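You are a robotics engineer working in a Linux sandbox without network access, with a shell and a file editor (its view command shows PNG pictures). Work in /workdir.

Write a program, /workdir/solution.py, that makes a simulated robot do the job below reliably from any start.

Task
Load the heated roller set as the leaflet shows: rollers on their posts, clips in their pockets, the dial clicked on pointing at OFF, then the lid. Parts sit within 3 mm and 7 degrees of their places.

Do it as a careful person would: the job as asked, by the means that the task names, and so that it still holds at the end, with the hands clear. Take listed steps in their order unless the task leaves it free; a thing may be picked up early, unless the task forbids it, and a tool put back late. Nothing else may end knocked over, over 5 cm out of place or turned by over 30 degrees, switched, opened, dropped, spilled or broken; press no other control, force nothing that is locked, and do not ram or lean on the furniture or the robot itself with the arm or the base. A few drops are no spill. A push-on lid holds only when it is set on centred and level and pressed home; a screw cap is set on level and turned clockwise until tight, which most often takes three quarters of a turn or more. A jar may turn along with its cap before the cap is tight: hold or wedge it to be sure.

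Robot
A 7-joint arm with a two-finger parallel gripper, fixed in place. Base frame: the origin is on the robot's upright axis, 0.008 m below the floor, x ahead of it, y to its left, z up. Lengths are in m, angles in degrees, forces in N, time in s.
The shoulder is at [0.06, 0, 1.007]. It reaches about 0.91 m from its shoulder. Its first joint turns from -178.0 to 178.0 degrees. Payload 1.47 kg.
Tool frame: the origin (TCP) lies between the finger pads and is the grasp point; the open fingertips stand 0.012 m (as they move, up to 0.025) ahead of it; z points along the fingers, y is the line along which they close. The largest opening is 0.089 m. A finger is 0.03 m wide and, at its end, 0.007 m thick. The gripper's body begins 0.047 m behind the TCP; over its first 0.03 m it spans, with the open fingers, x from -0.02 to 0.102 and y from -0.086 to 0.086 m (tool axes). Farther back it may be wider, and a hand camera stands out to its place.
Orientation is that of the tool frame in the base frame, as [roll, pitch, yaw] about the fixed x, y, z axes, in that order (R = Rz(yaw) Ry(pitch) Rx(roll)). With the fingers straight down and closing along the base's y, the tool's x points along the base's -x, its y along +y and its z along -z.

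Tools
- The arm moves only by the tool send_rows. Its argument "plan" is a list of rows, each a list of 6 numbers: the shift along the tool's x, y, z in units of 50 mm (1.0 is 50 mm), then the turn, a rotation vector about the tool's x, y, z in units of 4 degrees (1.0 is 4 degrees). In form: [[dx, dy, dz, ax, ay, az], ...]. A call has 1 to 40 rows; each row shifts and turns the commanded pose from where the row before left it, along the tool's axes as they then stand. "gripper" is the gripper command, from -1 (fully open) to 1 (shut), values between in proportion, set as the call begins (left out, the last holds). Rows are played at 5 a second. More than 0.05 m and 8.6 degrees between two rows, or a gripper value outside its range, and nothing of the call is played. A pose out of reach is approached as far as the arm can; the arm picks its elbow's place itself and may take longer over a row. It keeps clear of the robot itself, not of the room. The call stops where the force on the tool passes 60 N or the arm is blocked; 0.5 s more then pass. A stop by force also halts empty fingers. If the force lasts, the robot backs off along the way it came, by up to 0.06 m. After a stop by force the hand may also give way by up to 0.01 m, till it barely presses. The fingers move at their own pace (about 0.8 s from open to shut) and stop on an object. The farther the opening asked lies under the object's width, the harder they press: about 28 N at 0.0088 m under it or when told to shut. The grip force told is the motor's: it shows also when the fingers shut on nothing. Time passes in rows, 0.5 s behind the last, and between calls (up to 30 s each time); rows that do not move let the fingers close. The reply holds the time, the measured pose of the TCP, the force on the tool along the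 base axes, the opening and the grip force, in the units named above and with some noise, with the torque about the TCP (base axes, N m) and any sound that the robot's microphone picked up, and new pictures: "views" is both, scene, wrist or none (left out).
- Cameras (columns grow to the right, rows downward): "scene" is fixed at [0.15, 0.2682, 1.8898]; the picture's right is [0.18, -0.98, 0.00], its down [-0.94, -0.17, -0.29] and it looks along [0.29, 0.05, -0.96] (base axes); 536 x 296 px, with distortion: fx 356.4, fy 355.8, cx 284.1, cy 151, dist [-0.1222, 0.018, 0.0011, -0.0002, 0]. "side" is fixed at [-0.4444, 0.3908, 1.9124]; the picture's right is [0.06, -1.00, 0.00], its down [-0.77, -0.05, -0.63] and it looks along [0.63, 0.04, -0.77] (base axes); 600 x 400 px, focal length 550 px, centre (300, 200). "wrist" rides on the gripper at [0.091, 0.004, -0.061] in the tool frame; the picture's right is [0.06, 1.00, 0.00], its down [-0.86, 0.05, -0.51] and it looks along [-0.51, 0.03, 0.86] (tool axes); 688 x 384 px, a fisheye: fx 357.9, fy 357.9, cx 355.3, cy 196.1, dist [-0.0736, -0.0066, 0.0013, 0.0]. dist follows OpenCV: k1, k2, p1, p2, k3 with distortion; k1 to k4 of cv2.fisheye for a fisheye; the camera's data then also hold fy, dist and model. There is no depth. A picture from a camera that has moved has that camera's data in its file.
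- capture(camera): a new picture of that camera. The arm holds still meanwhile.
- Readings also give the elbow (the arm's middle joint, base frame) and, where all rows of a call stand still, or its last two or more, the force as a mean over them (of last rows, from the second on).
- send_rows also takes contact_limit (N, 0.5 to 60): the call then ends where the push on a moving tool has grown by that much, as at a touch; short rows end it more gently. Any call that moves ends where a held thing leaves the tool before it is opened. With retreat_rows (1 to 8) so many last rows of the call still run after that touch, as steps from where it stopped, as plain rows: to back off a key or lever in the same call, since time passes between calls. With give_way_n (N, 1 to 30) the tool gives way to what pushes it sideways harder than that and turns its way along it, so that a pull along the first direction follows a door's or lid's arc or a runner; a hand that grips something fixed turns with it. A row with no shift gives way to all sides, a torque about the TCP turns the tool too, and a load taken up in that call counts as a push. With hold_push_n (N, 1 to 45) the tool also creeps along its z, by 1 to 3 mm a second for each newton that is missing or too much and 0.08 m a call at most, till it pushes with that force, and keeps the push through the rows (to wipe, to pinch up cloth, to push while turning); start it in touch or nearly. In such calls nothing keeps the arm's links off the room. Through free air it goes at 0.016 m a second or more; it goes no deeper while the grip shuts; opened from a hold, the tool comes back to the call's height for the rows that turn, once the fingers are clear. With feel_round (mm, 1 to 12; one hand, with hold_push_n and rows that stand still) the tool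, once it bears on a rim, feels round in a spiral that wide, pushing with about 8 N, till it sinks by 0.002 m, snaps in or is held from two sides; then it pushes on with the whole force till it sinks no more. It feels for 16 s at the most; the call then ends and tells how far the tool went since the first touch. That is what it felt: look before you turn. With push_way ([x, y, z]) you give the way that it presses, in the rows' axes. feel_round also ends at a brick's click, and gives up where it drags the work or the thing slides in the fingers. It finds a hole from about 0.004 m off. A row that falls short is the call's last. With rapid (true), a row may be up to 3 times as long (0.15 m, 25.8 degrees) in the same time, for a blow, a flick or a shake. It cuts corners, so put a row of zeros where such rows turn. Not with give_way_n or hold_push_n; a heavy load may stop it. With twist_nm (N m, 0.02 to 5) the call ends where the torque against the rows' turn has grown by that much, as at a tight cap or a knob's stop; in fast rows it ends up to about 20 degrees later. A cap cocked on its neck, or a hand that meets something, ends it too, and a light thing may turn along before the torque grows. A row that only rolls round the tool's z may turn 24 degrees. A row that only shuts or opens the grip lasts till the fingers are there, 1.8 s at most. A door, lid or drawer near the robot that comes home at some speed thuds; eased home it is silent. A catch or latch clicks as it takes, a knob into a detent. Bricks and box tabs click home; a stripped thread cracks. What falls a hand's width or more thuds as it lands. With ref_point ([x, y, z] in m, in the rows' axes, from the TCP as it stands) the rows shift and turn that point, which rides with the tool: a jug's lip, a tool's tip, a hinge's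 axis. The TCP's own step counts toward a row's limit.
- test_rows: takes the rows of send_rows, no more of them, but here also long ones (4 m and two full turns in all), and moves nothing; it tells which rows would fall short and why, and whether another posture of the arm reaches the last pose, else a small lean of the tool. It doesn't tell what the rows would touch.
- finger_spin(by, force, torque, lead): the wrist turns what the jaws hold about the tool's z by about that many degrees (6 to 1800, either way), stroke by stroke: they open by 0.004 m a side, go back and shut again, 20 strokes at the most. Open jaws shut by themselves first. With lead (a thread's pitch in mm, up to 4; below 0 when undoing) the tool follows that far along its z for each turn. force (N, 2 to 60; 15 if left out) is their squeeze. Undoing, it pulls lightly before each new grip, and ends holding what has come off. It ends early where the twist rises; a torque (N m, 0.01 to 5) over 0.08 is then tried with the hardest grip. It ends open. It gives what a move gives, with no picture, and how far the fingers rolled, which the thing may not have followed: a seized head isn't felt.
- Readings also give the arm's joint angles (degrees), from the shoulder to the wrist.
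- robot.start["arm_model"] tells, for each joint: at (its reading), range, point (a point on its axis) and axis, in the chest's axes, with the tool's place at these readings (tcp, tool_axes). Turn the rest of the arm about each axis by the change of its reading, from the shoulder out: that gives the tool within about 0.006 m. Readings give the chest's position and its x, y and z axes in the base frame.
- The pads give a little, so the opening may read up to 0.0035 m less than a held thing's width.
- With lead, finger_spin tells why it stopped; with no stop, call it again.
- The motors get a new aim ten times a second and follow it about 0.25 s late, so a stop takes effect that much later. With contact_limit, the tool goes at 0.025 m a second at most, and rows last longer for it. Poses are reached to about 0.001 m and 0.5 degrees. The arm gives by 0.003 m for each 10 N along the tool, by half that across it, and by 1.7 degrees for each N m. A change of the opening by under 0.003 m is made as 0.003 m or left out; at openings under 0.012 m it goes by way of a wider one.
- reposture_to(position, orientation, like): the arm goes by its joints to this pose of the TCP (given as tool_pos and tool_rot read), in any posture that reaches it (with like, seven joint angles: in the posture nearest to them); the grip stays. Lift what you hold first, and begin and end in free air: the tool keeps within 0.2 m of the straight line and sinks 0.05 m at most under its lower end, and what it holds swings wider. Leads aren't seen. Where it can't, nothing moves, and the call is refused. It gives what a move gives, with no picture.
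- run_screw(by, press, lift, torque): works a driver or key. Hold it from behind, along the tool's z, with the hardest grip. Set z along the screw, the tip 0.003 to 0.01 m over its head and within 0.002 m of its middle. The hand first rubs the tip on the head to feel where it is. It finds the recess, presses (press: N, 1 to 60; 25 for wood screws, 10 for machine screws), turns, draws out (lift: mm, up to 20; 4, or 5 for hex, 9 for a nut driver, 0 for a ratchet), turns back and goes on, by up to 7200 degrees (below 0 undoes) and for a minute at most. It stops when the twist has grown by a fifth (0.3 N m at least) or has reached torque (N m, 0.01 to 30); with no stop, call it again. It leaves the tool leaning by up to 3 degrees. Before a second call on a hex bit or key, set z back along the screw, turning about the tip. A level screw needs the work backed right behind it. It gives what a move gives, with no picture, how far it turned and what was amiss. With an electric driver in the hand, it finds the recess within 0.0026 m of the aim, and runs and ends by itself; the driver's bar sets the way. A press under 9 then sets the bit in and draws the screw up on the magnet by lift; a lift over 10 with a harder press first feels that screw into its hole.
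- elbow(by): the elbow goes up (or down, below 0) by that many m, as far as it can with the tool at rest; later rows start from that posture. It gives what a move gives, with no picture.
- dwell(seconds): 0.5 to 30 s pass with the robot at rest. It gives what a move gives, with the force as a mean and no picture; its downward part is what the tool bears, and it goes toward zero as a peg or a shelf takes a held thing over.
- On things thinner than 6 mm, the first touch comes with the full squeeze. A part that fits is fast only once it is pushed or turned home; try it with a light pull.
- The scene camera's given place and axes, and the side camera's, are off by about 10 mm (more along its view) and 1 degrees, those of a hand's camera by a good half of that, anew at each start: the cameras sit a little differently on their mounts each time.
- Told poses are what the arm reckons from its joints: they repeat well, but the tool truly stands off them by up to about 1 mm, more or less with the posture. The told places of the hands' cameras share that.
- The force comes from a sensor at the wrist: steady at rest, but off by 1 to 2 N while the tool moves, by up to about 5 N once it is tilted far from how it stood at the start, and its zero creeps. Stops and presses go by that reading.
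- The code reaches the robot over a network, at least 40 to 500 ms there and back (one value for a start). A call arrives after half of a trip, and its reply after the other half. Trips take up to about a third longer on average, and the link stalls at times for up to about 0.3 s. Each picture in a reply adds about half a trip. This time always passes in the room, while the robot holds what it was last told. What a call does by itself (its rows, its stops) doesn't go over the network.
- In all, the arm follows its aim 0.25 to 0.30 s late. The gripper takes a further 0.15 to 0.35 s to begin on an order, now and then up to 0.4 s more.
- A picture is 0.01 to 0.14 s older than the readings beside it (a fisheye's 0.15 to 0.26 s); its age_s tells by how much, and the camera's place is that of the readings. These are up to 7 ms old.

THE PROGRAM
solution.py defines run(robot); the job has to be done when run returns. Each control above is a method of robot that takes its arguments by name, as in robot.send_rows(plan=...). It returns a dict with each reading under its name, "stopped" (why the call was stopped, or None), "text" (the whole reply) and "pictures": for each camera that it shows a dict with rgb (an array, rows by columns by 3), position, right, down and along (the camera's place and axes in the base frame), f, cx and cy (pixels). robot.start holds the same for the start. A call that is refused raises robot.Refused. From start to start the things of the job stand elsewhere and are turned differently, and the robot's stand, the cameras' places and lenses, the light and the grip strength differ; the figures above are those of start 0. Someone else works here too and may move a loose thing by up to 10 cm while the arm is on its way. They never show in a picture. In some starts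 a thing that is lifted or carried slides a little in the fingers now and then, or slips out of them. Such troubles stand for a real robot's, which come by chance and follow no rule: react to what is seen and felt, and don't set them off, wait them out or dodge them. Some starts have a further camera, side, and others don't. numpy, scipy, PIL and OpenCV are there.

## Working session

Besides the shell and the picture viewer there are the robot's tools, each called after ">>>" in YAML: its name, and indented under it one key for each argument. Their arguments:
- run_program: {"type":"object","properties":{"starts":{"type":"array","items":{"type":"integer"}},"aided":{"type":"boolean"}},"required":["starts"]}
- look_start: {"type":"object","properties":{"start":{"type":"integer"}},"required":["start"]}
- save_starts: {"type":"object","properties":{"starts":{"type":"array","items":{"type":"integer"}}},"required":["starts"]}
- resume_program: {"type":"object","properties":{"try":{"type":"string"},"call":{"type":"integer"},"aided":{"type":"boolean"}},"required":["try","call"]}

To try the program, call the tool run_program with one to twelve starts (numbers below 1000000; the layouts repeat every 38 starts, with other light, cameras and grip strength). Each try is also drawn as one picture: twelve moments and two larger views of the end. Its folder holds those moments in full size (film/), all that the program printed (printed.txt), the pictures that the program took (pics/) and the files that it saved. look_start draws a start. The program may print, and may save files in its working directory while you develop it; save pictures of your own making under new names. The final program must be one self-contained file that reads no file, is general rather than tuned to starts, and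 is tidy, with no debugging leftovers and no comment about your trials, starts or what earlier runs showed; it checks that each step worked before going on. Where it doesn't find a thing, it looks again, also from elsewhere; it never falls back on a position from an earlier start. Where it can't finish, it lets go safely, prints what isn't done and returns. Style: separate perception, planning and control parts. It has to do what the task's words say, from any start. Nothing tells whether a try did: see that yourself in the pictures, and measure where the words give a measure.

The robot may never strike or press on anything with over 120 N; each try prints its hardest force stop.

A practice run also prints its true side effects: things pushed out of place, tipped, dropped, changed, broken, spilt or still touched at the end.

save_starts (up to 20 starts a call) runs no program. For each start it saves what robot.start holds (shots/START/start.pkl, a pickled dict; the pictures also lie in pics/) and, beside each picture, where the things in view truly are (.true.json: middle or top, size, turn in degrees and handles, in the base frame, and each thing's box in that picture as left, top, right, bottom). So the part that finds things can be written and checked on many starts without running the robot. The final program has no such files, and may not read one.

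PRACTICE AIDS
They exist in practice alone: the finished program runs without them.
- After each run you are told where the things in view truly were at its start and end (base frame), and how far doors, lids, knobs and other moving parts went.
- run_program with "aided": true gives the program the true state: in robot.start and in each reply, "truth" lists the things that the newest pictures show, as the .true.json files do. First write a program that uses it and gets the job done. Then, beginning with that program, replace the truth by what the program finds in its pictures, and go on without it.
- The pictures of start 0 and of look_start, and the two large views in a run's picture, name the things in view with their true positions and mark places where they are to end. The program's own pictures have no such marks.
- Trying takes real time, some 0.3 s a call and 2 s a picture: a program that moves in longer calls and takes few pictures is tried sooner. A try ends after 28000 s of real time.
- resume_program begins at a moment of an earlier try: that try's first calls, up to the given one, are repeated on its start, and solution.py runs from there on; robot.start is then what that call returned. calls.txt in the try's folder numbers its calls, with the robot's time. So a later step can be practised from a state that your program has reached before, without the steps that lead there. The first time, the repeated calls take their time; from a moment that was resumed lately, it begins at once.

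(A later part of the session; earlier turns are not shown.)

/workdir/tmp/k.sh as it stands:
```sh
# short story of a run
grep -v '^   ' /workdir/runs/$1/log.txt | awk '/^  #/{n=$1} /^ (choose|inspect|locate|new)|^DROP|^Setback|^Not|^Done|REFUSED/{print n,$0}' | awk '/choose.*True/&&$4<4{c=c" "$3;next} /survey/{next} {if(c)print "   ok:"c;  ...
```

```bash
cd /workdir && cat src/00_head.py src/50_job.py src/40_control.py
```

```text
"""Loads a heated roller set: rollers, clips, dial and lid, in the leaflet's order.

Parts of this file: geometry, the model of the set, perception, planning, control, the job.
Lengths are in metres, angles in degrees, and poses are 4 x 4 matrices in the base frame.
"""
import contextlib
import functools
import heapq
import itertools
from dataclasses import dataclass

import cv2
import numpy as np
from scipy.ndimage import (binary_dilation, gaussian_filter, gaussian_filter1d, map_coordinates,
                           maximum_filter1d)
from scipy.optimize import least_squares
from scipy.spatial import ConvexHull
from scipy.spatial.transform import Rotation


class Setback(Exception):
    """A step did not work out; the job looks again, first at `place`, and retries."""

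    def __init__(self, reason, place=None):
        super().__init__(reason)
        self.place = place


# ======================================================================================
# Geometry
# ======================================================================================

MM = 0.001
X, Y, Z = np.eye(3)


def unit(v):
    v = np.asarray(v, float)
    return v / (np.linalg.norm(v, axis=-1, keepdims=True) + 1e-12)


def length(v):
    return np.linalg.norm(v, axis=-1)


def wrap(angle, period=360.0):
    return (angle + period / 2) % period - period / 2


def heading(v):
    return float(np.degrees(np.arctan2(v[1], v[0])))


def toward(angle):
    return np.array([np.cos(np.radians(angle)), np.sin(np.radians(angle)), 0.0])


def turn(axis, angle):
    """Rotation matrix about an axis."""
    return cv2.Rodrigues(np.asarray(axis, float) * np.radians(angle))[0]


def swing(a, b):
    """The shortest rotation that takes direction a to direction b."""
    axis = np.cross(a, b)
    if length(axis) < 1e-9:
        axis = np.cross(a, X if abs(a[0]) < 0.9 else Y)
    return turn(unit(axis), angle_between(a, b))


def angle_between(a, b):
    return float(np.degrees(np.arccos(np.clip(unit(a) @ unit(b), -1, 1))))


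def rotation_vector(rotation):
    return Rotation.from_matrix(rotation).as_rotvec(degrees=True)


def pose(rotation=np.eye(3), position=(0, 0, 0)):
    result = np.eye(4)
    result[:3, :3], result[:3, 3] = rotation, position
    return result


def inverse(p):
    return pose(p[:3, :3].T, -p[:3, :3].T @ p[:3, 3])


def apply(p, points):
    return np.asarray(points) @ p[:3, :3].T + p[:3, 3]


def shifted(p, offset):
    return pose(p[:3, :3], p[:3, 3] + offset)


def turned_about(point, rotation):
    """The motion that rotates about a point."""
    return pose(rotation, point - rotation @ point)


def small_motion(step):
    """The pose for three shifts in millimetres and a rotation vector in degrees."""
    return pose(turn(step[3:6], 1.0), np.asarray(step[:3]) * MM)


def ramp(value, low, high):
    return np.clip((value - low) / (high - low), 0, 1)


# ======================================================================================
# The job
# ======================================================================================

# Lookouts over the table: degrees from the heater's bearing, and distance from the shoulder.
NEAR_STATIONS = ((38, 0.44), (30, 0.64), (0, 0.6), (-36, 0.62), (-30, 0.42))
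FAR_STATIONS = ((0, 0.36), (15, 0.52), (55, 0.62), (62, 0.4), (85, 0.5), (-16, 0.52), (-58, 0.6),
                (-60, 0.4), (-85, 0.5))


class Scout:
    """Takes the hand's camera to where it can see, and gives the pictures to the world."""

    def __init__(self, handler):
        self.handler, self.arm, self.world = handler, handler.arm, handler.world

    def look_from_above(self, tool):
        """Rises, moves where nothing can be in the way, and takes a picture."""
        for _ in range(2):
            self.arm.rise()
            if not self.arm.glide(tool, 0.04, settle=2, gap=None if self.handler.hold else FULL_GAP):
                return self.handler.look()
            self.arm.keep_limber()
        raise Setback("the arm did not get to its lookout")

    def tour(self, middle, stations):
        for angle, distance in stations:
            yield self.look_from_above(station(middle + angle, distance))

    def close_views(self, spot):
        """Close pictures of a spot from several sides. A side that the arm fails to reach is left out."""
        self.arm.keep_limber()
        for tool in Planner(self.world).vantages(self.arm.camera, spot):
            with contextlib.suppress(Setback):
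                self.handler.travel(tool, FULL_GAP)
            if is_near(self.arm.pose, tool, 0.02, 4):
                yield self.handler.look()
            if self.arm.was_held_back:
                self.arm.keep_limber()

    def high_views(self, spot):
        for yaw, lean in ((-100, 25), (-35, 0), (35, 25), (100, 0)):
            tool = facing(self.arm.camera, spot, bearing(spot) + yaw, lean, 0.35)
            tool[2, 3] = LOOKOUT - 0.045
            yield self.look_from_above(within_reach(tool))

    def sight_heater(self, scene, views):
        """Looks along the table, first where the scene camera points, until the heater shows."""
        world = self.world
        first = bearing(apply(scene, Z * (world.table - scene[2, 3]) / scene[2, 2]))
        self.arm.unwind(first)
        for view in self.tour(first, ((0, 0.44),) + NEAR_STATIONS + FAR_STATIONS):
            views.append(view)
            fit = find_heater(view, world.kit, world.table)
            if fit.support > 0.6:
                world.table_hue = view.table_hue
                return fit
        raise Setback("the heater was not found")

    def survey(self, scene):
        """Finds and measures the heater, then the table, the leaflet and the parts."""
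        world, views = self.world, []
        fits = [self.sight_heater(scene, views)]
        deck = np.append(fits[0].pose[:2, 3], world.table + DECK * MM)
        views += self.tour(bearing(deck), NEAR_STATIONS)
        for view in self.high_views(deck):
            views.append(view)
            fits.append(find_heater(view, world.kit, world.table))
        world.measure(fits, views)
        further = self.tour(bearing(deck), FAR_STATIONS)
        while not world.chart(views):
            views.append(next(further, None))
            if views[-1] is None:
                raise Setback("the leaflet was not found")
        for view in views:
            world.notice(view)

    def sight_heater_again(self):
        """Finds the heater anew from above, and checks on the parts around it."""
        world = self.world
        for offset in (0, 12, -12):
            view = self.look_from_above(station_over(apply(turned_about(SHOULDER, turn(Z, offset)), world.deck)))
            if world.follow_heater(view, DECK * world.kit.mm * Z, self.handler.held) is not None:
                return
        raise Setback("the heater was not found again")

    def inspect(self, spot, half):
        """Looks at a place from several sides to tell which parts are there and how they lie."""
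        views = list(self.close_views(spot))
        if len(views) > 1:
            self.world.locate(views, spot, half)

    def search(self, near):
        """Looks for the missing parts around a point, then on the heater and all over the table."""
        world, middle = self.world, bearing(self.world.deck)
        near = np.append(near[:2], world.table + (0.07 if length((near - world.deck)[:2]) < 0.15 else 0.02))
        if "lid" in world.missing():
            world.locate_lid(list(self.high_views(near)), near)
        if "lid" in world.missing():
            world.locate_lid([*self.high_views(world.deck), *self.tour(middle, NEAR_STATIONS)], world.deck)
        leads, done = [(0.0, near, 0.13)], []
        for views in ((), map(self.look_from_above, [station_over(near)]),
                      self.tour(middle, NEAR_STATIONS), self.tour(middle, FAR_STATIONS)):
            world.hints = []
            for view in views if world.missing() else ():
                world.notice(view)
                if not world.missing():
                    return
            leads += [(length(hint - near), hint, 0.07) for hint in world.hints]
            for _ in range(3):
                leads = [lead for lead in leads if all(length(lead[1] - spot) > 0.045 for spot in done)]
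                if leads and set(world.missing()) - {"lid"}:
                    _, spot, half = min(leads, key=lambda lead: lead[0])
                    done.append(spot)
                    self.inspect(spot, half)
            halves = apply(world.heater, box((-75, 75), (0,), (DECK + 20,)) * world.kit.mm)
            leads += [(length(spot - near) - 0.05, spot, 0.13) for spot in halves]

    def verify(self):
        """Checks that the parts that could have been knocked out of their seats are still there."""
        world = self.world
        unsure = [part for part in world.seated if part.kind.name not in ROLLER_RADII]
        for view in self.close_views(np.mean([part.middle for part in unsure], axis=0)):
            confirmed = world.confirm_seated(view, unsure)
            unsure = [part for part in unsure if part not in confirmed]
            if not unsure:
                return
        world.forget(*unsure)
        raise Setback(f"a {unsure[0].kind.name} part does not show in its seat", unsure[0].middle)


class Job:
    """Works through the leaflet's steps, and looks again after each setback."""

    # How many steps, and how many setbacks, may pass without one more part being seated.
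    MOST_STEPS, MOST_SETBACKS = 45, 10

    def __init__(self, robot):
        self.scene = camera_pose(robot.start["pictures"]["scene"])
        self.arm, self.world = Arm(robot), World()
        self.handler = Handler(self.arm, self.world)
        self.scout = Scout(self.handler)
        self.surveyed = self.verified = self.clicked = False
        self.presses, self.trouble = 0, None

    def due(self):
        return next((name for name in ORDER if self.world.free_seats(name)), None)

    def recover(self):
        self.handler.regroup()
        if self.arm.was_held_back:
            self.arm.keep_limber()
        self.scout.sight_heater_again()
        if not self.handler.hold:
            self.scout.search(self.trouble)
        self.trouble, self.verified = None, False

    def doubt(self, parts):
        """Forgets how some parts lie, so that they are looked for again."""
        self.trouble = parts[0].middle if parts else self.world.deck
        self.world.refute(*parts)

    def take(self, name):
        self.arm.keep_limber()
        part, hold = next_pick(self.world, name, self.handler.shunned)
        if not part:
            self.doubt(self.world.strays() or self.world.loose(name))
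            raise Setback(f"no {name or 'fallen'} part was found that the hand can take")
        self.handler.pick_up(part, hold)

    def step(self):
        """Does the one thing that is due next."""
        name = self.due()
        if not self.surveyed:
            self.scout.survey(self.scene)
            self.surveyed, self.trouble = True, None
            trace("survey", self.world)
            if self.world.missing():
                raise Setback("some parts have not shown yet", self.world.deck)
        elif self.trouble is not None:
            self.recover()
        elif self.handler.hold:
            self.handler.deliver()
            if self.world.strays():
                self.doubt(self.world.strays())
        elif name in ("dial", "lid") and self.world.strays():
            self.take(None)
        elif name in ("dial", "lid") and not self.verified:
            self.scout.verify()
            self.verified = True
        elif name == "lid" and not self.clicked and self.presses < 3:
            self.presses += 1
            try:
                self.handler.press_home(next(p for p in self.world.seated if p.kind.name == "dial"))
            finally:
                self.clicked = self.handler.heard_click()
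        else:
            self.take(name)

    def work(self):
        most_seated = steps = setbacks = 0
        while self.due() and steps < self.MOST_STEPS and setbacks < self.MOST_SETBACKS:
            steps += 1
            try:
                self.step()
            except Setback as setback:
                print(f"Setback: {setback}")
                if self.trouble is None:
                    self.trouble = self.arm.pose[:3, 3] if setback.place is None else setback.place
                setbacks += 1
            if len(self.world.seated) > most_seated:
                most_seated, steps, setbacks = len(self.world.seated), 0, 0

    def finish(self):
        """Sets down what is still held, takes the hand clear and reports."""
        for _ in range(2):
            with contextlib.suppress(Setback):
                self.handler.regroup()
                if self.handler.hold:
                    self.handler.set_down()
        undone = [f"{len(self.world.free_seats(name))} x {name}" for name in ORDER
                  if self.world.free_seats(name)]
        undone += ["the dial's click"] * (not self.clicked)
        print("Not done: " + ", ".join(undone) if undone else "Done: the set is loaded and closed.")


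def run(robot):
    job = Job(robot)
    job.work()
    job.finish()
# ======================================================================================
# Control
# ======================================================================================

# Where a part is tried in turn (mm along and across its seat) when it bears on the rim.
NUDGES = {"clip": [(0, 0), (1.2, 0), (-1.2, 0), (0, 0.9), (0, -0.9)],
          "lid": [(0, 0), (1.5, 0), (-1.5, 0), (0, 1.5), (0, -1.5)]}


class Arm:
    """Moves the tool along poses and keeps the newest readings."""

    def __init__(self, robot):
        self.robot, self.reading, self.sounds = robot, robot.start, []
        self.aim, self.was_held_back = self.pose, False
        self.camera = inverse(self.pose) @ camera_pose(robot.start["pictures"]["wrist"])

    @property
    def pose(self):
        rotation = Rotation.from_euler("xyz", self.reading["tool_rot"], degrees=True)
        return pose(rotation.as_matrix(), self.reading["tool_pos"])

    @property
    def force(self):
        return np.array(self.reading.get("mean force", self.reading["wrist_force"]), float)

    @property
    def gap(self):
        return self.reading["finger_gap"]

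    @property
    def is_wound(self):
        """Whether the elbow has wandered far to one side, or the joints have held a move back."""
        aside = (self.reading["elbow"] - SHOULDER) @ toward(bearing(self.pose[:3, 3]) + 90)
        return self.was_held_back or abs(self.reading["joint angles"][2]) > 55 or abs(aside) > 0.22

    def picture(self):
        return self.robot.capture(camera="wrist")["pictures"]["wrist"]

    def send(self, poses, gap=None, **options):
        """Plays one row for each pose. Returns why it stopped early, or None."""
        if gap is not None:
            options["gripper"] = float(np.clip(1 - 2 * gap / FULL_GAP, -1, 1))
        for first in range(0, len(poses), 40):
            rows = []
            for target in poses[first:first + 40]:
                step = inverse(self.aim) @ target
                rows.append([*(step[:3, 3] / 0.05), *(rotation_vector(step[:3, :3]) / 4)])
                self.aim = target
            try:
                self.reading = self.robot.send_rows(plan=np.round(rows, 6).tolist(), **options)
            except self.robot.Refused as refusal:
                self.aim = self.pose
                raise Setback(f"a move was refused: {refusal}") from refusal
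            trace("miss", (self.pose[:3, 3] - self.aim[:3, 3]) / MM)
            self.sounds.append(str(self.reading.get("heard")))
            stopped = self.reading["stopped"]
            if not stopped and not is_near(self.aim, self.pose, 0.02 + MM * length(self.force), 4):
                stopped = "the tool fell short"
            if stopped:
                self.aim = self.pose
                self.was_held_back |= "fell short" in stopped or "blocked" in stopped
                if "left the tool" in stopped:
                    raise Setback("the part slipped out of the fingers")
                return stopped
        return None

    def glide(self, target, pace, settle=0, **options):
        """Goes straight to a near pose with at most `pace` metres a row, then rests."""
        return self.send(interpolate(self.aim, target, pace) + [target] * settle, **options)

    def steer(self, target, pace, touch):
        """Goes from where the tool truly is to a near pose. Returns whether it met something."""
        self.aim = self.pose
        return bool(self.glide(target, pace, contact_limit=touch))

    def lift(self, height, pace):
        poses = interpolate(self.aim, shifted(self.aim, height * Z), pace)
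        return self.send([within_reach(p) for p in poses + poses[-1:] * 2])

    def rise(self):
        """Goes straight up to the lookout height."""
        if self.aim[2, 3] < LOOKOUT - 0.01:
            self.lift(LOOKOUT - self.aim[2, 3], 0.03)

    def set_gap(self, gap):
        return self.send([self.aim] * 3, gap)

    def feel_round(self, width, push):
        down = self.aim[:3, :3].T @ -Z
        self.send([self.aim] * 2, feel_round=width, hold_push_n=push, push_way=down.tolist())
        self.aim = self.pose

    def unwind(self, angle):
        """Rises and goes by the joints to a lookout, so that the elbow ends straight up."""
        self.rise()
        for target in (station(angle, 0.44), station(bearing(self.aim[:3, 3]), 0.42)):
            angles = Rotation.from_matrix(target[:3, :3]).as_euler("xyz", degrees=True)
            with contextlib.suppress(self.robot.Refused):
                self.reading = self.robot.reposture_to(
                    position=target[:3, 3].tolist(), orientation=angles.tolist(),
                    like=posture(target)[0].tolist())
                self.aim, self.was_held_back = self.pose, False
                return

    def keep_limber(self):
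        if self.is_wound:
            self.unwind(bearing(self.aim[:3, 3]))


class Handler:
    """Takes parts, carries them and puts them down, by sight and by touch."""

    def __init__(self, arm, world):
        self.arm, self.world = arm, world
        self.hold, self.shunned = None, []

    @property
    def held(self):
        return self.hold and self.hold.part(self.arm.pose)

    def look(self):
        return self.world.view(self.arm.picture(), self.arm.pose, self.arm.gap)

    def travel(self, target, gap=None):
        """Goes over all things to above a pose, and from there down to it, ready to stop."""
        arm, target = self.arm, within_reach(target)
        route = Planner(self.world).route(arm.aim, target, max(arm.gap, gap or 0.0), self.hold)
        arrives = is_near(route[-1], target, 0.001, 1)
        stopped = arm.send(route + [target] * 2 * arrives, gap)
        if not stopped and not arrives:
            stopped = arm.glide(target, 0.005, settle=2, contact_limit=5)
        if stopped:
            raise Setback(f"a move stopped: {stopped}")

    def pick_up(self, part, hold):
        """Takes a last look from just above the part, then closes the fingers around it.
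        Leaves it where it is if that look calls for another grasp."""
        arm, world, name = self.arm, self.world, part.kind.name
        planned, was_sure = hold.tool(part.pose), part.seen_from == 0 or part.seat is not None
        self.travel(hold.standoff(part.pose), hold.pick_gap)
        part.seen_from = 1.0
        if part not in world.notice(self.look()) and not (was_sure and part in world.parts):
            world.refute(part)
            raise Setback(f"the {name} part does not lie as it seemed to")
        tool = hold.tool(part.pose)
        if (not is_near(tool, planned, 0.012, 12) or posture(tool)[1] > SPAN_LIMIT + 0.004
                or Planner(world, part.kind, part).clearance(tool, hold.pick_gap) < 0.0005):
            return
        world.forget(part)
        self.shunned.append(tool)
        arm.aim = arm.pose
        arm.glide(within_reach(hold.standoff(part.pose)), 0.01)
        if arm.glide(tool, 0.005, contact_limit=4) and not is_near(arm.pose, tool, 0.002, 3):
            raise Setback(f"the fingers met something on their way down to the {name} part")
        arm.set_gap(0.0)
        if not self.fits(hold):
            raise Setback(f"the fingers did not close on the {name} part")
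        inside = inverse(arm.pose) @ part.pose
        hold.inside = shifted(hold.inside @ pose(turn(Z, hold.grip.askew)),
                              (inside[:3, 3] - hold.inside[:3, 3]) * (1, 0, 1))
        self.shunned.pop()
        self.hold = hold

    def fits(self, hold):
        return -0.0045 < self.arm.gap - hold.grip.width < 0.0025

    def regroup(self):
        """After a setback: keeps what is still in the fingers, or else opens them, and rises."""
        arm, hold = self.arm, self.hold
        self.hold = None
        if hold:
            arm.set_gap(0.0)
        if hold and arm.gap > 0.003:
            self.hold = hold
            hold.seat_tries *= self.fits(hold)
        elif arm.reading["grasp_force"] > 3:
            arm.set_gap(arm.gap + 0.008)
        arm.rise()

    def check_hold(self, view):
        """Measures how the part sits in the fingers now."""
        seen = self.world.fit_held(view, self.held)
        if seen is not None:
            self.hold.inside = inverse(view.tool) @ seen

    def let_go(self):
        hold, self.hold = self.hold, None
        self.arm.set_gap(max(hold.release_gap, self.arm.gap + 0.004))
        self.arm.lift(0.045, 0.01)

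    def deliver(self):
        """Takes the held part to a seat or, if it cannot go there as it is held, to the table."""
        hold, planner = self.hold, Planner(self.world, self.hold.kind)
        goal = planner.seat_for(hold) if hold.seat_tries > 0 else None
        hold.seat_tries -= 1
        if goal:
            self.put_in(goal)
        else:
            self.set_down()

    def set_down(self):
        """Stands or lays the held part on a free place of the table."""
        arm, world, hold, planner = self.arm, self.world, self.hold, Planner(self.world)
        spots = planner.free_spots(hold.kind, self.held.middle)
        goal = planner.stopover_for(hold, spots)
        if not goal:
            raise Setback(f"no place was found to set the {hold.kind.name} part down")
        self.travel(hold.tool(shifted(goal.place, 0.03 * Z)))
        self.check_hold(self.look())
        if not arm.glide(hold.tool(shifted(goal.place, 0.003 * Z)), 0.004, contact_limit=4):
            arm.glide(hold.tool(shifted(goal.place, -0.015 * Z)), 0.001, contact_limit=3)
        self.let_go()
        part = Part(hold.kind, hold.kind.resting(goal.place[:3, :3], apply(goal.place, hold.kind.middle), world.table))
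        world.parts.append(part)
        if part not in world.notice(self.look()):
            world.forget(part)
            raise Setback(f"the {hold.kind.name} part did not stay as it was set down")

    def sight_seat(self, view, kind, seat):
        """A pose in the heater's frame, in the base frame as this picture shows it."""
        fitted = self.world.follow_heater(view, apply(seat, kind.mouth * Z), self.held)
        if fitted is None:
            raise Setback("the heater is no longer where it was")
        place = self.world.heater @ seat
        place[2, 3] = (fitted @ seat)[2, 3]
        return place

    def line_up(self, goal):
        """Brings the held part over a seat, first above all rollers, then close to the seat.
        Returns the goal, which may be another by then, and its pose as last seen."""
        world, hold, kind = self.world, self.hold, self.hold.kind
        high = ROLLER_HEIGHT * world.kit.mm + 0.009
        low = kind.mouth + 0.018 if kind.name in ("clip", "dial") else high
        level = high
        for _ in range(5):
            hover = hold.tool(shifted(world.heater @ goal.place, level * Z))
            self.travel(hover)
            if not self.fits(hold):
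                raise Setback(f"the {kind.name} part has shifted in the fingers")
            view = self.look()
            self.check_hold(view)
            place = self.sight_seat(view, kind, goal.place)
            if is_near(hover, hold.tool(shifted(place, level * Z)), 0.006, 5):
                if level == low:
                    return goal, place
                level = low
            else:
                goal, level = Planner(world, kind).seat_for(hold), high
                if not goal:
                    break
        raise Setback(f"the {kind.name} part cannot be lined up with a seat as it is held")

    def lower_into(self, place):
        """Lowers the held part into its seat, feeling for it if it bears on the rim."""
        arm, hold, kind = self.arm, self.hold, self.hold.kind
        touch, entered = 6 if kind.is_round else 3, kind.mouth - 0.0035

        def height():
            return arm.pose[2, 3] - hold.tool(place)[2, 3]

        def steer(level, pace, aside=(0, 0)):
            offset = pose(position=(aside[0] * MM, aside[1] * MM, level))
            return arm.steer(hold.tool(place @ offset), pace, touch)

        for above in (0.009, 0.006, 0.003):
            if steer(kind.mouth + above, 0.004):
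                break
        if height() > kind.mouth + 0.0045:
            return False
        for aside in NUDGES.get(kind.name, [(0, 0)]):
            if any(aside):
                arm.glide(shifted(arm.aim, 0.003 * Z), 0.003)
                steer(kind.mouth + 0.002, 0.004, aside)
            steer(max(kind.mouth - 0.006, 0.0005), 0.0012, aside)
            trace("mouth", inverse(place)[:3, :3] @ (self.held.pose[:3, 3] - place[:3, 3] - kind.mouth * Z) / MM, arm.force, aside)
            if height() < entered:
                break
        if height() > entered and kind.is_round:
            arm.feel_round(4, 6)
            trace("felt", (self.held.pose[:3, 3] - place[:3, 3]) / MM, arm.reading["text"][-300:].replace("\n", " "))
        if 0.002 < height() < kind.mouth - 0.002:
            arm.glide(shifted(arm.aim, (0.001 - height()) * Z), 0.004, contact_limit=touch + 1)
        trace("down", height() / MM, arm.force)
        return height() < min(entered, 0.03)

    def put_in(self, goal):
        """Carries the held part to its seat, sets it in, lets go and checks how it sits."""
        world, kind = self.world, self.hold.kind
        self.arm.sounds.clear()
        for _ in range(2):
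            goal, place = self.line_up(goal)
            if self.lower_into(place):
                self.let_go()
                world.parts.append(Part(kind, world.heater @ goal.place, seat=goal.seat))
                self.check_seated(world.parts[-1])
                return
        raise Setback(f"the {kind.name} part did not go into its seat")

    def check_seated(self, part):
        if not self.world.confirm_seated(self.look(), [part]):
            self.world.forget(part)
            raise Setback(f"the {part.kind.name} part does not show in its seat")

    def press_home(self, dial):
        """Presses on the dial with the shut fingers, harder step by step, until it clicks."""
        arm, tool = self.arm, Planner(self.world, part=dial).press_pose(dial)
        self.travel(shifted(tool, 0.02 * Z), 0.0)
        rest = arm.force
        arm.steer(shifted(tool, -0.004 * Z), 0.0015, 4)
        if abs(arm.pose[2, 3] - tool[2, 3]) > 0.003:
            raise Setback("the fingers did not find the top of the dial")
        touching = arm.aim
        for _ in range(16):
            load = arm.force - rest
            if self.heard_click() or load[2] > 52:
                break
            arm.glide(shifted(arm.aim, load * (0.15, 0.15, 0) * MM - 0.0025 * Z), 0.003, settle=2)
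        trace("pressed", self.heard_click(), load)
        arm.glide(touching, 0.004)
        arm.glide(shifted(touching, 0.012 * Z), 0.004)
        arm.glide(shifted(touching, 0.03 * Z), 0.01, settle=4, gap=0.035)
        self.check_seated(dial)

    def heard_click(self):
        return any("snap" in sound or "click" in sound for sound in self.arm.sounds)
```

```bash
cd /workdir && grep -v "^$" runs/029_start158/log.txt | awk '/#183 /{f=1} /#240 /{f=0} f' | cut -c1-200 | grep -v "miss" | head -90
```

```text
  #183 t=326.5 send10 {'contact_limit': 5} p=[0.445, 0.5594, 0.8397] r=[179.9, 0.3, 40.6] F=[-0.2, 0.16, 0.25] gap=0.0364 g=0.1 q=[39, 54, 30, 62, -26, 70, 26]  
  #184 picture ['wrist']
 pick #184 s=0.99 d=[-0.63 -0.14  0.  ] e=[0. 0. 0.]
  #185 t=327.8 send1  p=[0.4445, 0.56, 0.8414] r=[179.8, -0.3, 40.6] F=[-0.2, 0.2, 0.2] gap=0.0364 g=0.0 q=[39, 54, 30, 63, -26, 69, 27]  
  #186 t=330.0 send8 {'contact_limit': 4} p=[0.4442, 0.5601, 0.8049] r=[179.8, -0.2, 40.6] F=[-0.3, 0.0, 0.0] gap=0.0364 g=0.0 q=[39, 56, 29, 65, -27, 65, 27]  
  #187 t=331.7 send3 {'gripper': 1.0} p=[0.4443, 0.56, 0.8049] r=[179.8, -0.2, 40.6] F=[-0.21, -0.01, 0.16] gap=0.0204 g=21.9 q=[39, 56, 29, 65, -27, 65, 27]  
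 step s0187 cpu=15 small
  #188 t=335.2 send21  p=[0.5306, 0.4591, 0.9331] r=[-179.9, -0.2, 36.9] F=[-0.3, -0.1, -0.1] gap=0.0 g=16.0 q=[26, 44, 32, 64, -22, 77, 18] stopped in row 13: the held thing left the tool; the comman
Setback: the part slipped out of the fingers
 step s0188 cpu=15 small
  #189 t=336.5 send3 {'gripper': 1.0} p=[0.5305, 0.4593, 0.933] r=[-179.9, -0.2, 36.9] F=[-0.24, 0.12, 0.02] gap=0.0 g=16.0 q=[26, 44, 32, 64, -22, 77, 18]  
  #190 t=338.1 send3 {'gripper': 0.82} p=[0.5304, 0.4592, 0.933] r=[-179.9, -0.2, 36.9] F=[-0.28, 0.11, 0.02] gap=0.008 g=0.1 q=[26, 44, 32, 64, -22, 77, 18]  {'heard': 'thud, thud, thud'}
  #191 t=340.6 send9  p=[0.495, 0.4247, 1.1203] r=[-179.9, -0.2, 36.9] F=[-0.52, -0.15, 0.33] gap=0.008 g=0.1 q=[32, 39, 30, 40, -19, 105, 14]  
  #192 t=342.6 send6 {'gripper': -1.0} p=[0.5024, 0.3117, 1.1204] r=[-179.9, -26.2, 35.1] F=[-0.47, -0.22, -0.01] gap=0.0888 g=0.1 q=[4, -9, 29, 110, 6, 52, -4]  
  #193 picture ['wrist']
 heater #193 s=0.94 d=[ 0.72 -0.69 -0.1 ] e=[ 0.04 -0.01 -0.05]
 inspect [0.5306 0.4591 0.8103] 0.13
  #194 t=348.0 send22 {'gripper': -1.0} p=[0.5394, 0.4306, 0.9737] r=[-179.8, 0.0, -75.9] F=[-0.19, 0.03, 0.03] gap=0.0888 g=0.0 q=[28, 38, 23, 64, -14, 80, 125]  
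  #195 picture ['wrist']
  #196 t=351.5 send13 {'gripper': -1.0} p=[0.4867, 0.4938, 0.9672] r=[180.0, -29.6, -35.8] F=[-0.3, -0.53, 0.15] gap=0.0888 g=0.1 q=[48, 41, 19, 64, -42, 84, 106]  
  #197 picture ['wrist']
  #198 t=355.1 send13 {'gripper': -1.0} p=[0.5533, 0.4563, 0.9742] r=[-179.8, -0.2, 4.2] F=[-0.22, 0.15, 0.16] gap=0.0888 g=0.0 q=[28, 49, 32, 48, -24, 87, 48]  
  #199 picture ['wrist']
  #200 t=362.2 send31 {'gripper': -1.0} p=[0.5011, 0.4559, 0.9742] r=[179.9, 0.0, -175.9] F=[-0.3, 0.09, 0.12] gap=0.0888 g=0.1 q=[11, 50, 64, 66, -43, 88, -118]  
  #201 picture ['wrist']
 seated #201 s=0.56 d=[ 2.51  1.89 -0.01] e=[0. 0. 0.]
 seated #201 s=0.54 d=[-2.92 -0.5  -1.66] e=[-0. -0.  0.]
 seated #201 s=0.66 d=[2.97 0.25 0.01] e=[-0.  0.  0.]
 seated #201 s=0.62 d=[3.05 0.25 0.  ] e=[ 0. -0.  0.]
 locate small [0.55 0.4  0.81] [ 0.02 -0.01 -1.  ] 0.44
  #202 t=365.7 send7  p=[0.4823, 0.4357, 1.1206] r=[179.9, 0.0, -175.9] F=[-0.56, -0.14, 0.22] gap=0.0888 g=0.1 q=[25, 45, 60, 38, -41, 110, -125]  
  #203 t=370.8 send22 {'gripper': -1.0} p=[0.4878, 0.4172, 1.1204] r=[179.9, -28.8, 44.0] F=[-0.49, 0.06, -0.02] gap=0.0888 g=0.2 q=[-14, 3, 60, 101, -5, 49, 3]  
  #204 picture ['wrist']
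 inspect [0.5098 0.4026 0.8018] 0.13
  #205 t=373.5 repo0  p=[0.3749, 0.3075, 1.1203] r=[179.9, -21.0, 44.5] F=[-0.5, 0.2, 0.1] gap=0.0888 g=0.2 q=[43, -24, 1, 122, 1, 61, -1]  
  #206 t=379.5 send26 {'gripper': -1.0} p=[0.5074, 0.3721, 0.9647] r=[179.9, 0.2, -98.2] F=[-0.36, 0.15, 0.1] gap=0.0888 g=0.1 q=[37, 22, 4, 89, -1, 69, 139]  
  #207 picture ['wrist']
  #208 t=383.0 send13 {'gripper': -1.0} p=[0.4822, 0.4501, 0.9582] r=[179.8, -29.8, -58.2] F=[-0.3, -0.43, 0.26] gap=0.0888 g=0.1 q=[55, 42, 4, 60, -29, 92, 119]  
  #209 picture ['wrist']
  #210 t=386.5 send13 {'gripper': -1.0} p=[0.5391, 0.3945, 0.965] r=[-179.8, -0.3, -18.3] F=[-0.42, 0.35, 0.11] gap=0.0888 g=0.0 q=[28, 31, 17, 76, -9, 74, 63]  
  #211 picture ['wrist']
  #212 t=394.1 send33 {'gripper': -1.0} p=[0.4806, 0.3996, 0.9652] r=[-179.8, -0.1, -178.5] F=[-0.46, 0.11, 0.03] gap=0.0888 g=0.0 q=[5, 30, 51, 88, -24, 74, -123]  
  #213 picture ['wrist']
 seated #213 s=0.51 d=[-1.04  3.46  0.01] e=[ 0. -0.  0.]
 seated #213 s=0.59 d=[-3.39 -0.26 -1.94] e=[-0. -0.  0.]
 seated #213 s=0.59 d=[ 1.19 -1.58  0.01] e=[-0.  0.  0.]
 seated #213 s=0.43 d=[ 1.09  3.11 -0.01] e=[-0.  0.  0.]
 seated #213 s=0.55 d=[ 2.26  2.58 -0.  ] e=[ 0. -0.  0.]
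 seated #213 s=0.67 d=[-1.43  3.32 -0.81] e=[-0. -0.  0.]
 seated #213 s=0.61 d=[ 2.4  -0.49  0.01] e=[-0.  0.  0.]
 seated #213 s=0.49 d=[ 2.72  1.82 -0.  ] e=[-0.  0.  0.]
 locate small [0.   0.   0.03] [0. 0. 1.] 0.0
 inspect [0.5939 0.2909 0.8018] 0.13
  #214 t=404.3 send40 {'gripper': -1.0} p=[0.5802, 0.27, 0.965] r=[179.8, 0.2, -96.8] F=[-0.5, 0.1, -0.2] gap=0.0888 g=0.1 q=[23, 23, 5, 87, -2, 70, 125]  
  #215 t=406.2 send6 {'gripper': -1.0} p=[0.5849, 0.2619, 0.9652] r=[179.8, 0.2, -111.5] F=[-0.52, 0.43, 0.03] gap=0.0888 g=0.1 q=[24, 23, 2, 87, -1, 70, 138]  
  #216 picture ['wrist']
  #217 t=409.7 send13 {'gripper': -1.0} p=[0.5776, 0.3435, 0.9576] r=[-179.8, -29.9, -71.8] F=[-0.31, -0.24, 0.16] gap=0.0888 g=0.1 q=[42, 43, 3, 59, -28, 92, 119]  
  #218 picture ['wrist']
  #219 t=413.2 send13 {'gripper': -1.0} p=[0.6205, 0.2764, 0.9652] r=[-179.8, 0.0, -31.5] F=[-0.65, 0.17, 0.03] gap=0.0888 g=0.2 q=[15, 32, 16, 74, -8, 75, 62]  
  #220 picture ['wrist']
  #221 t=420.8 send33 {'gripper': -1.0} p=[0.5646, 0.2946, 0.9651] r=[180.0, 0.0, 168.6] F=[-0.5, 0.09, -0.03] gap=0.0888 g=0.1 q=[-10, 32, 54, 87, -26, 74, -122]  
  #222 picture ['wrist']
 seated #222 s=0.47 d=[ 2.1  -0.81 -0.01] e=[ 0. -0.  0.]
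 seated #222 s=0.70 d=[-1.24  3.4  -0.72] e=[-0.  0.  0.]
 seated #222 s=0.54 d=[ 1.97  2.33 -0.01] e=[0. 0. 0.]
 seated #222 s=0.48 d=[2.69 1.75 0.  ] e=[ 0. -0.  0.]
 seated #222 s=0.51 d=[ 2.95  1.84 -0.  ] e=[ 0. -0.  0.]
 seated #222 s=0.88 d=[2.64 3.23 1.5 ] e=[-0.  0.  0.]
 seated #222 s=0.54 d=[ 2.96  0.18 -0.  ] e=[0. 0. 0.]
 seated #222 s=0.54 d=[ 2.2  -1.55 -0.  ] e=[ 0. -0.  0.]
 seated #222 s=0.56 d=[ 0.45 -2.26 -0.01] e=[ 0. -0.  0.]
 seated #222 s=0.61 d=[ 2.12 -1.26  1.23] e=[-0.  0.  0.]
 seated #222 s=0.56 d=[-5.02  3.57 -0.01] e=[0. 0. 0.]
 seated #222 s=0.51 d=[-1.27 -2.31 -0.  ] e=[ 0. -0.  0.]
 locate small [0.63 0.28 0.81] [ 0.17  0.09 -0.98] 0.48
  #223 t=424.6 send8  p=[0.564, 0.2947, 1.1189] r=[180.0, 0.0, 168.6] F=[-0.51, -0.07, 0.24] gap=0.0888 g=0.1 q=[2, 34, 52, 55, -26, 101, -126]  
  #224 t=429.0 send16 {'gripper': -1.0} p=[0.187, 0.4201, 1.1192] r=[179.9, -21.0, 73.4] F=[-0.95, 0.19, -0.13] gap=0.0888 g=0.0 q=[21, -33, 39, 121, 28, 66, -22]  
  #225 picture ['wrist']
  #226 t=431.7 send8 {'gripper': -1.0} p=[0.3285, 0.5798, 1.1204] r=[179.8, -30.1, 65.3] F=[-0.26, 0.5, -0.1] gap=0.0888 g=0.1 q=[14, 16, 59, 92, -20, 50, 12]  
  #227 picture ['wrist']
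  #228 t=434.9 send11 {'gripper': -1.0} p=[0.5504, 0.3453, 1.1196] r=[-179.8, -29.1, 35.4] F=[-0.63, -0.25, -0.18] gap=0.0888 g=0.1 q=[-10, 3, 46, 101, -2, 48, 1]  
  #229 picture ['wrist']
 new clip [0.25 0.68 0.76] 0.53
  #230 t=438.6 send12 {'gripper': -1.0} p=[0.6803, -0.0095, 1.1189] r=[179.8, -29.9, -0.4] F=[-0.53, -0.56, -0.15] gap=0.0888 g=0.2 q=[-25, 6, 26, 97, -4, 48, 2]  
  #231 picture ['wrist']
  #232 t=441.4 send8 {'gripper': -1.0} p=[0.4788, 0.0372, 1.1182] r=[180.0, -20.1, 5.2] F=[-1.13, -0.08, -0.12] gap=0.0888 g=0.0 q=[-24, -30, 22, 124, 15, 64, -12]  
  #233 picture ['wrist']
  #234 t=444.0 send8 {'gripper': -1.0} p=[0.3546, 0.2059, 1.1194] r=[-179.8, -20.2, 35.3] F=[-1.01, 0.25, -0.1] gap=0.0888 g=0.1 q=[-5, -45, 26, 131, 26, 72, -23]  
  #235 picture ['wrist']
  #236 t=446.7 send8 {'gripper': -1.0} p=[0.3925, 0.3984, 1.1207] r=[-179.7, -25.1, 50.1] F=[-0.53, 0.43, 0.03] gap=0.0888 g=0.2 q=[-8, -19, 50, 112, 21, 56, -15]  
```

```bash
cd /workdir && sh tmp/k.sh 029_start156 40; echo ------; sh tmp/k.sh 029_start159 40; echo -----; sh tmp/k.sh 029_start154 20
```

```text
#25 some parts have not shown yet
#28 inspect [0.5443 0.2976 0.8114] 0.13
#36 locate dial [0.53 0.2 0.79] [0.02 0.82 0.58] 0.53
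#39 new dial [0.27 0.76 0.75] 0.68
 ok: large large large large
#91 new large [0.5 0.11 0.77] 0.95
#91 large part does not lie as it seemed to
 ok: large medium medium medium medium small small small small clip clip clip
#291 inspect [0.3559 0.5154 0.7614] 0.13
#299 locate clip [0. 0. 0.02] [0. 0. 1.] 0.0
#302 new clip [0.18 0.65 0.76] 0.71
 ok: clip
#306 clip part does not lie as it seemed to
#309 inspect [0.1846 0.6472 0.7614] 0.13
#317 locate clip [0.18 0.65 0.75] [ 0.03 1. -0.08] 0.88
 ok: clip
#336 choose clip 22.68 [0.18 0.65 0.75] False
#348 inspect [0.1873 0.6469 0.7614] 0.13
#356 locate clip [0.19 0.64 0.75] [-0. 1. -0.07] 0.9
#358 choose clip 22.6 [0.19 0.64 0.75] False
#372 choose clip 9.15 [0.21 0.58 0.75] False
#386 new clip [0.24 0.58 0.76] 0.56
#386 clip part did not stay as it was set down
 ok: clip
#394 fingers met something on their way down to clip part
#397 inspect [0.2365 0.5739 0.7614] 0.13
#405 locate clip [0.24 0.57 0.75] [ 0.02 0.99 -0.13] 0.9
#407 choose clip 23.18 [0.24 0.57 0.75] False
#421 choose clip 9.3 [0.24 0.57 0.75] False
#435 choose clip 5.79 [0.24 0.57 0.76] True
#456 choose dial 4.77 [0.28 0.76 0.75] True
#488 choose lid 5.61 [ 0.89 -0.01 0.79] False
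 ok: lid
#517 Done: set is loaded and closed.
------
#144 choose medium 11.42 [0.8 0.16 0.77] False
#159 medium part did not stay as it was set down
#162 inspect [0.324 0.4825 0.7568] 0.13
#170 locate medium [0.33 0.47 0.77] [0. 0. 1.] 0.96
 ok: medium small small small small clip clip clip clip dial
#368 choose lid 4.73 [ 0.79 -0.22 0.78] True
#385 Done: set is loaded and closed.
-----
#298 dial part does not lie as it seemed to
 ok: dial lid
#346 lid part does not show in its seat
#360 locate lid [ 0.46 -0.13 0.83] [-0. 0. 1.] 0.83
#361 Done: set is loaded and closed.
```

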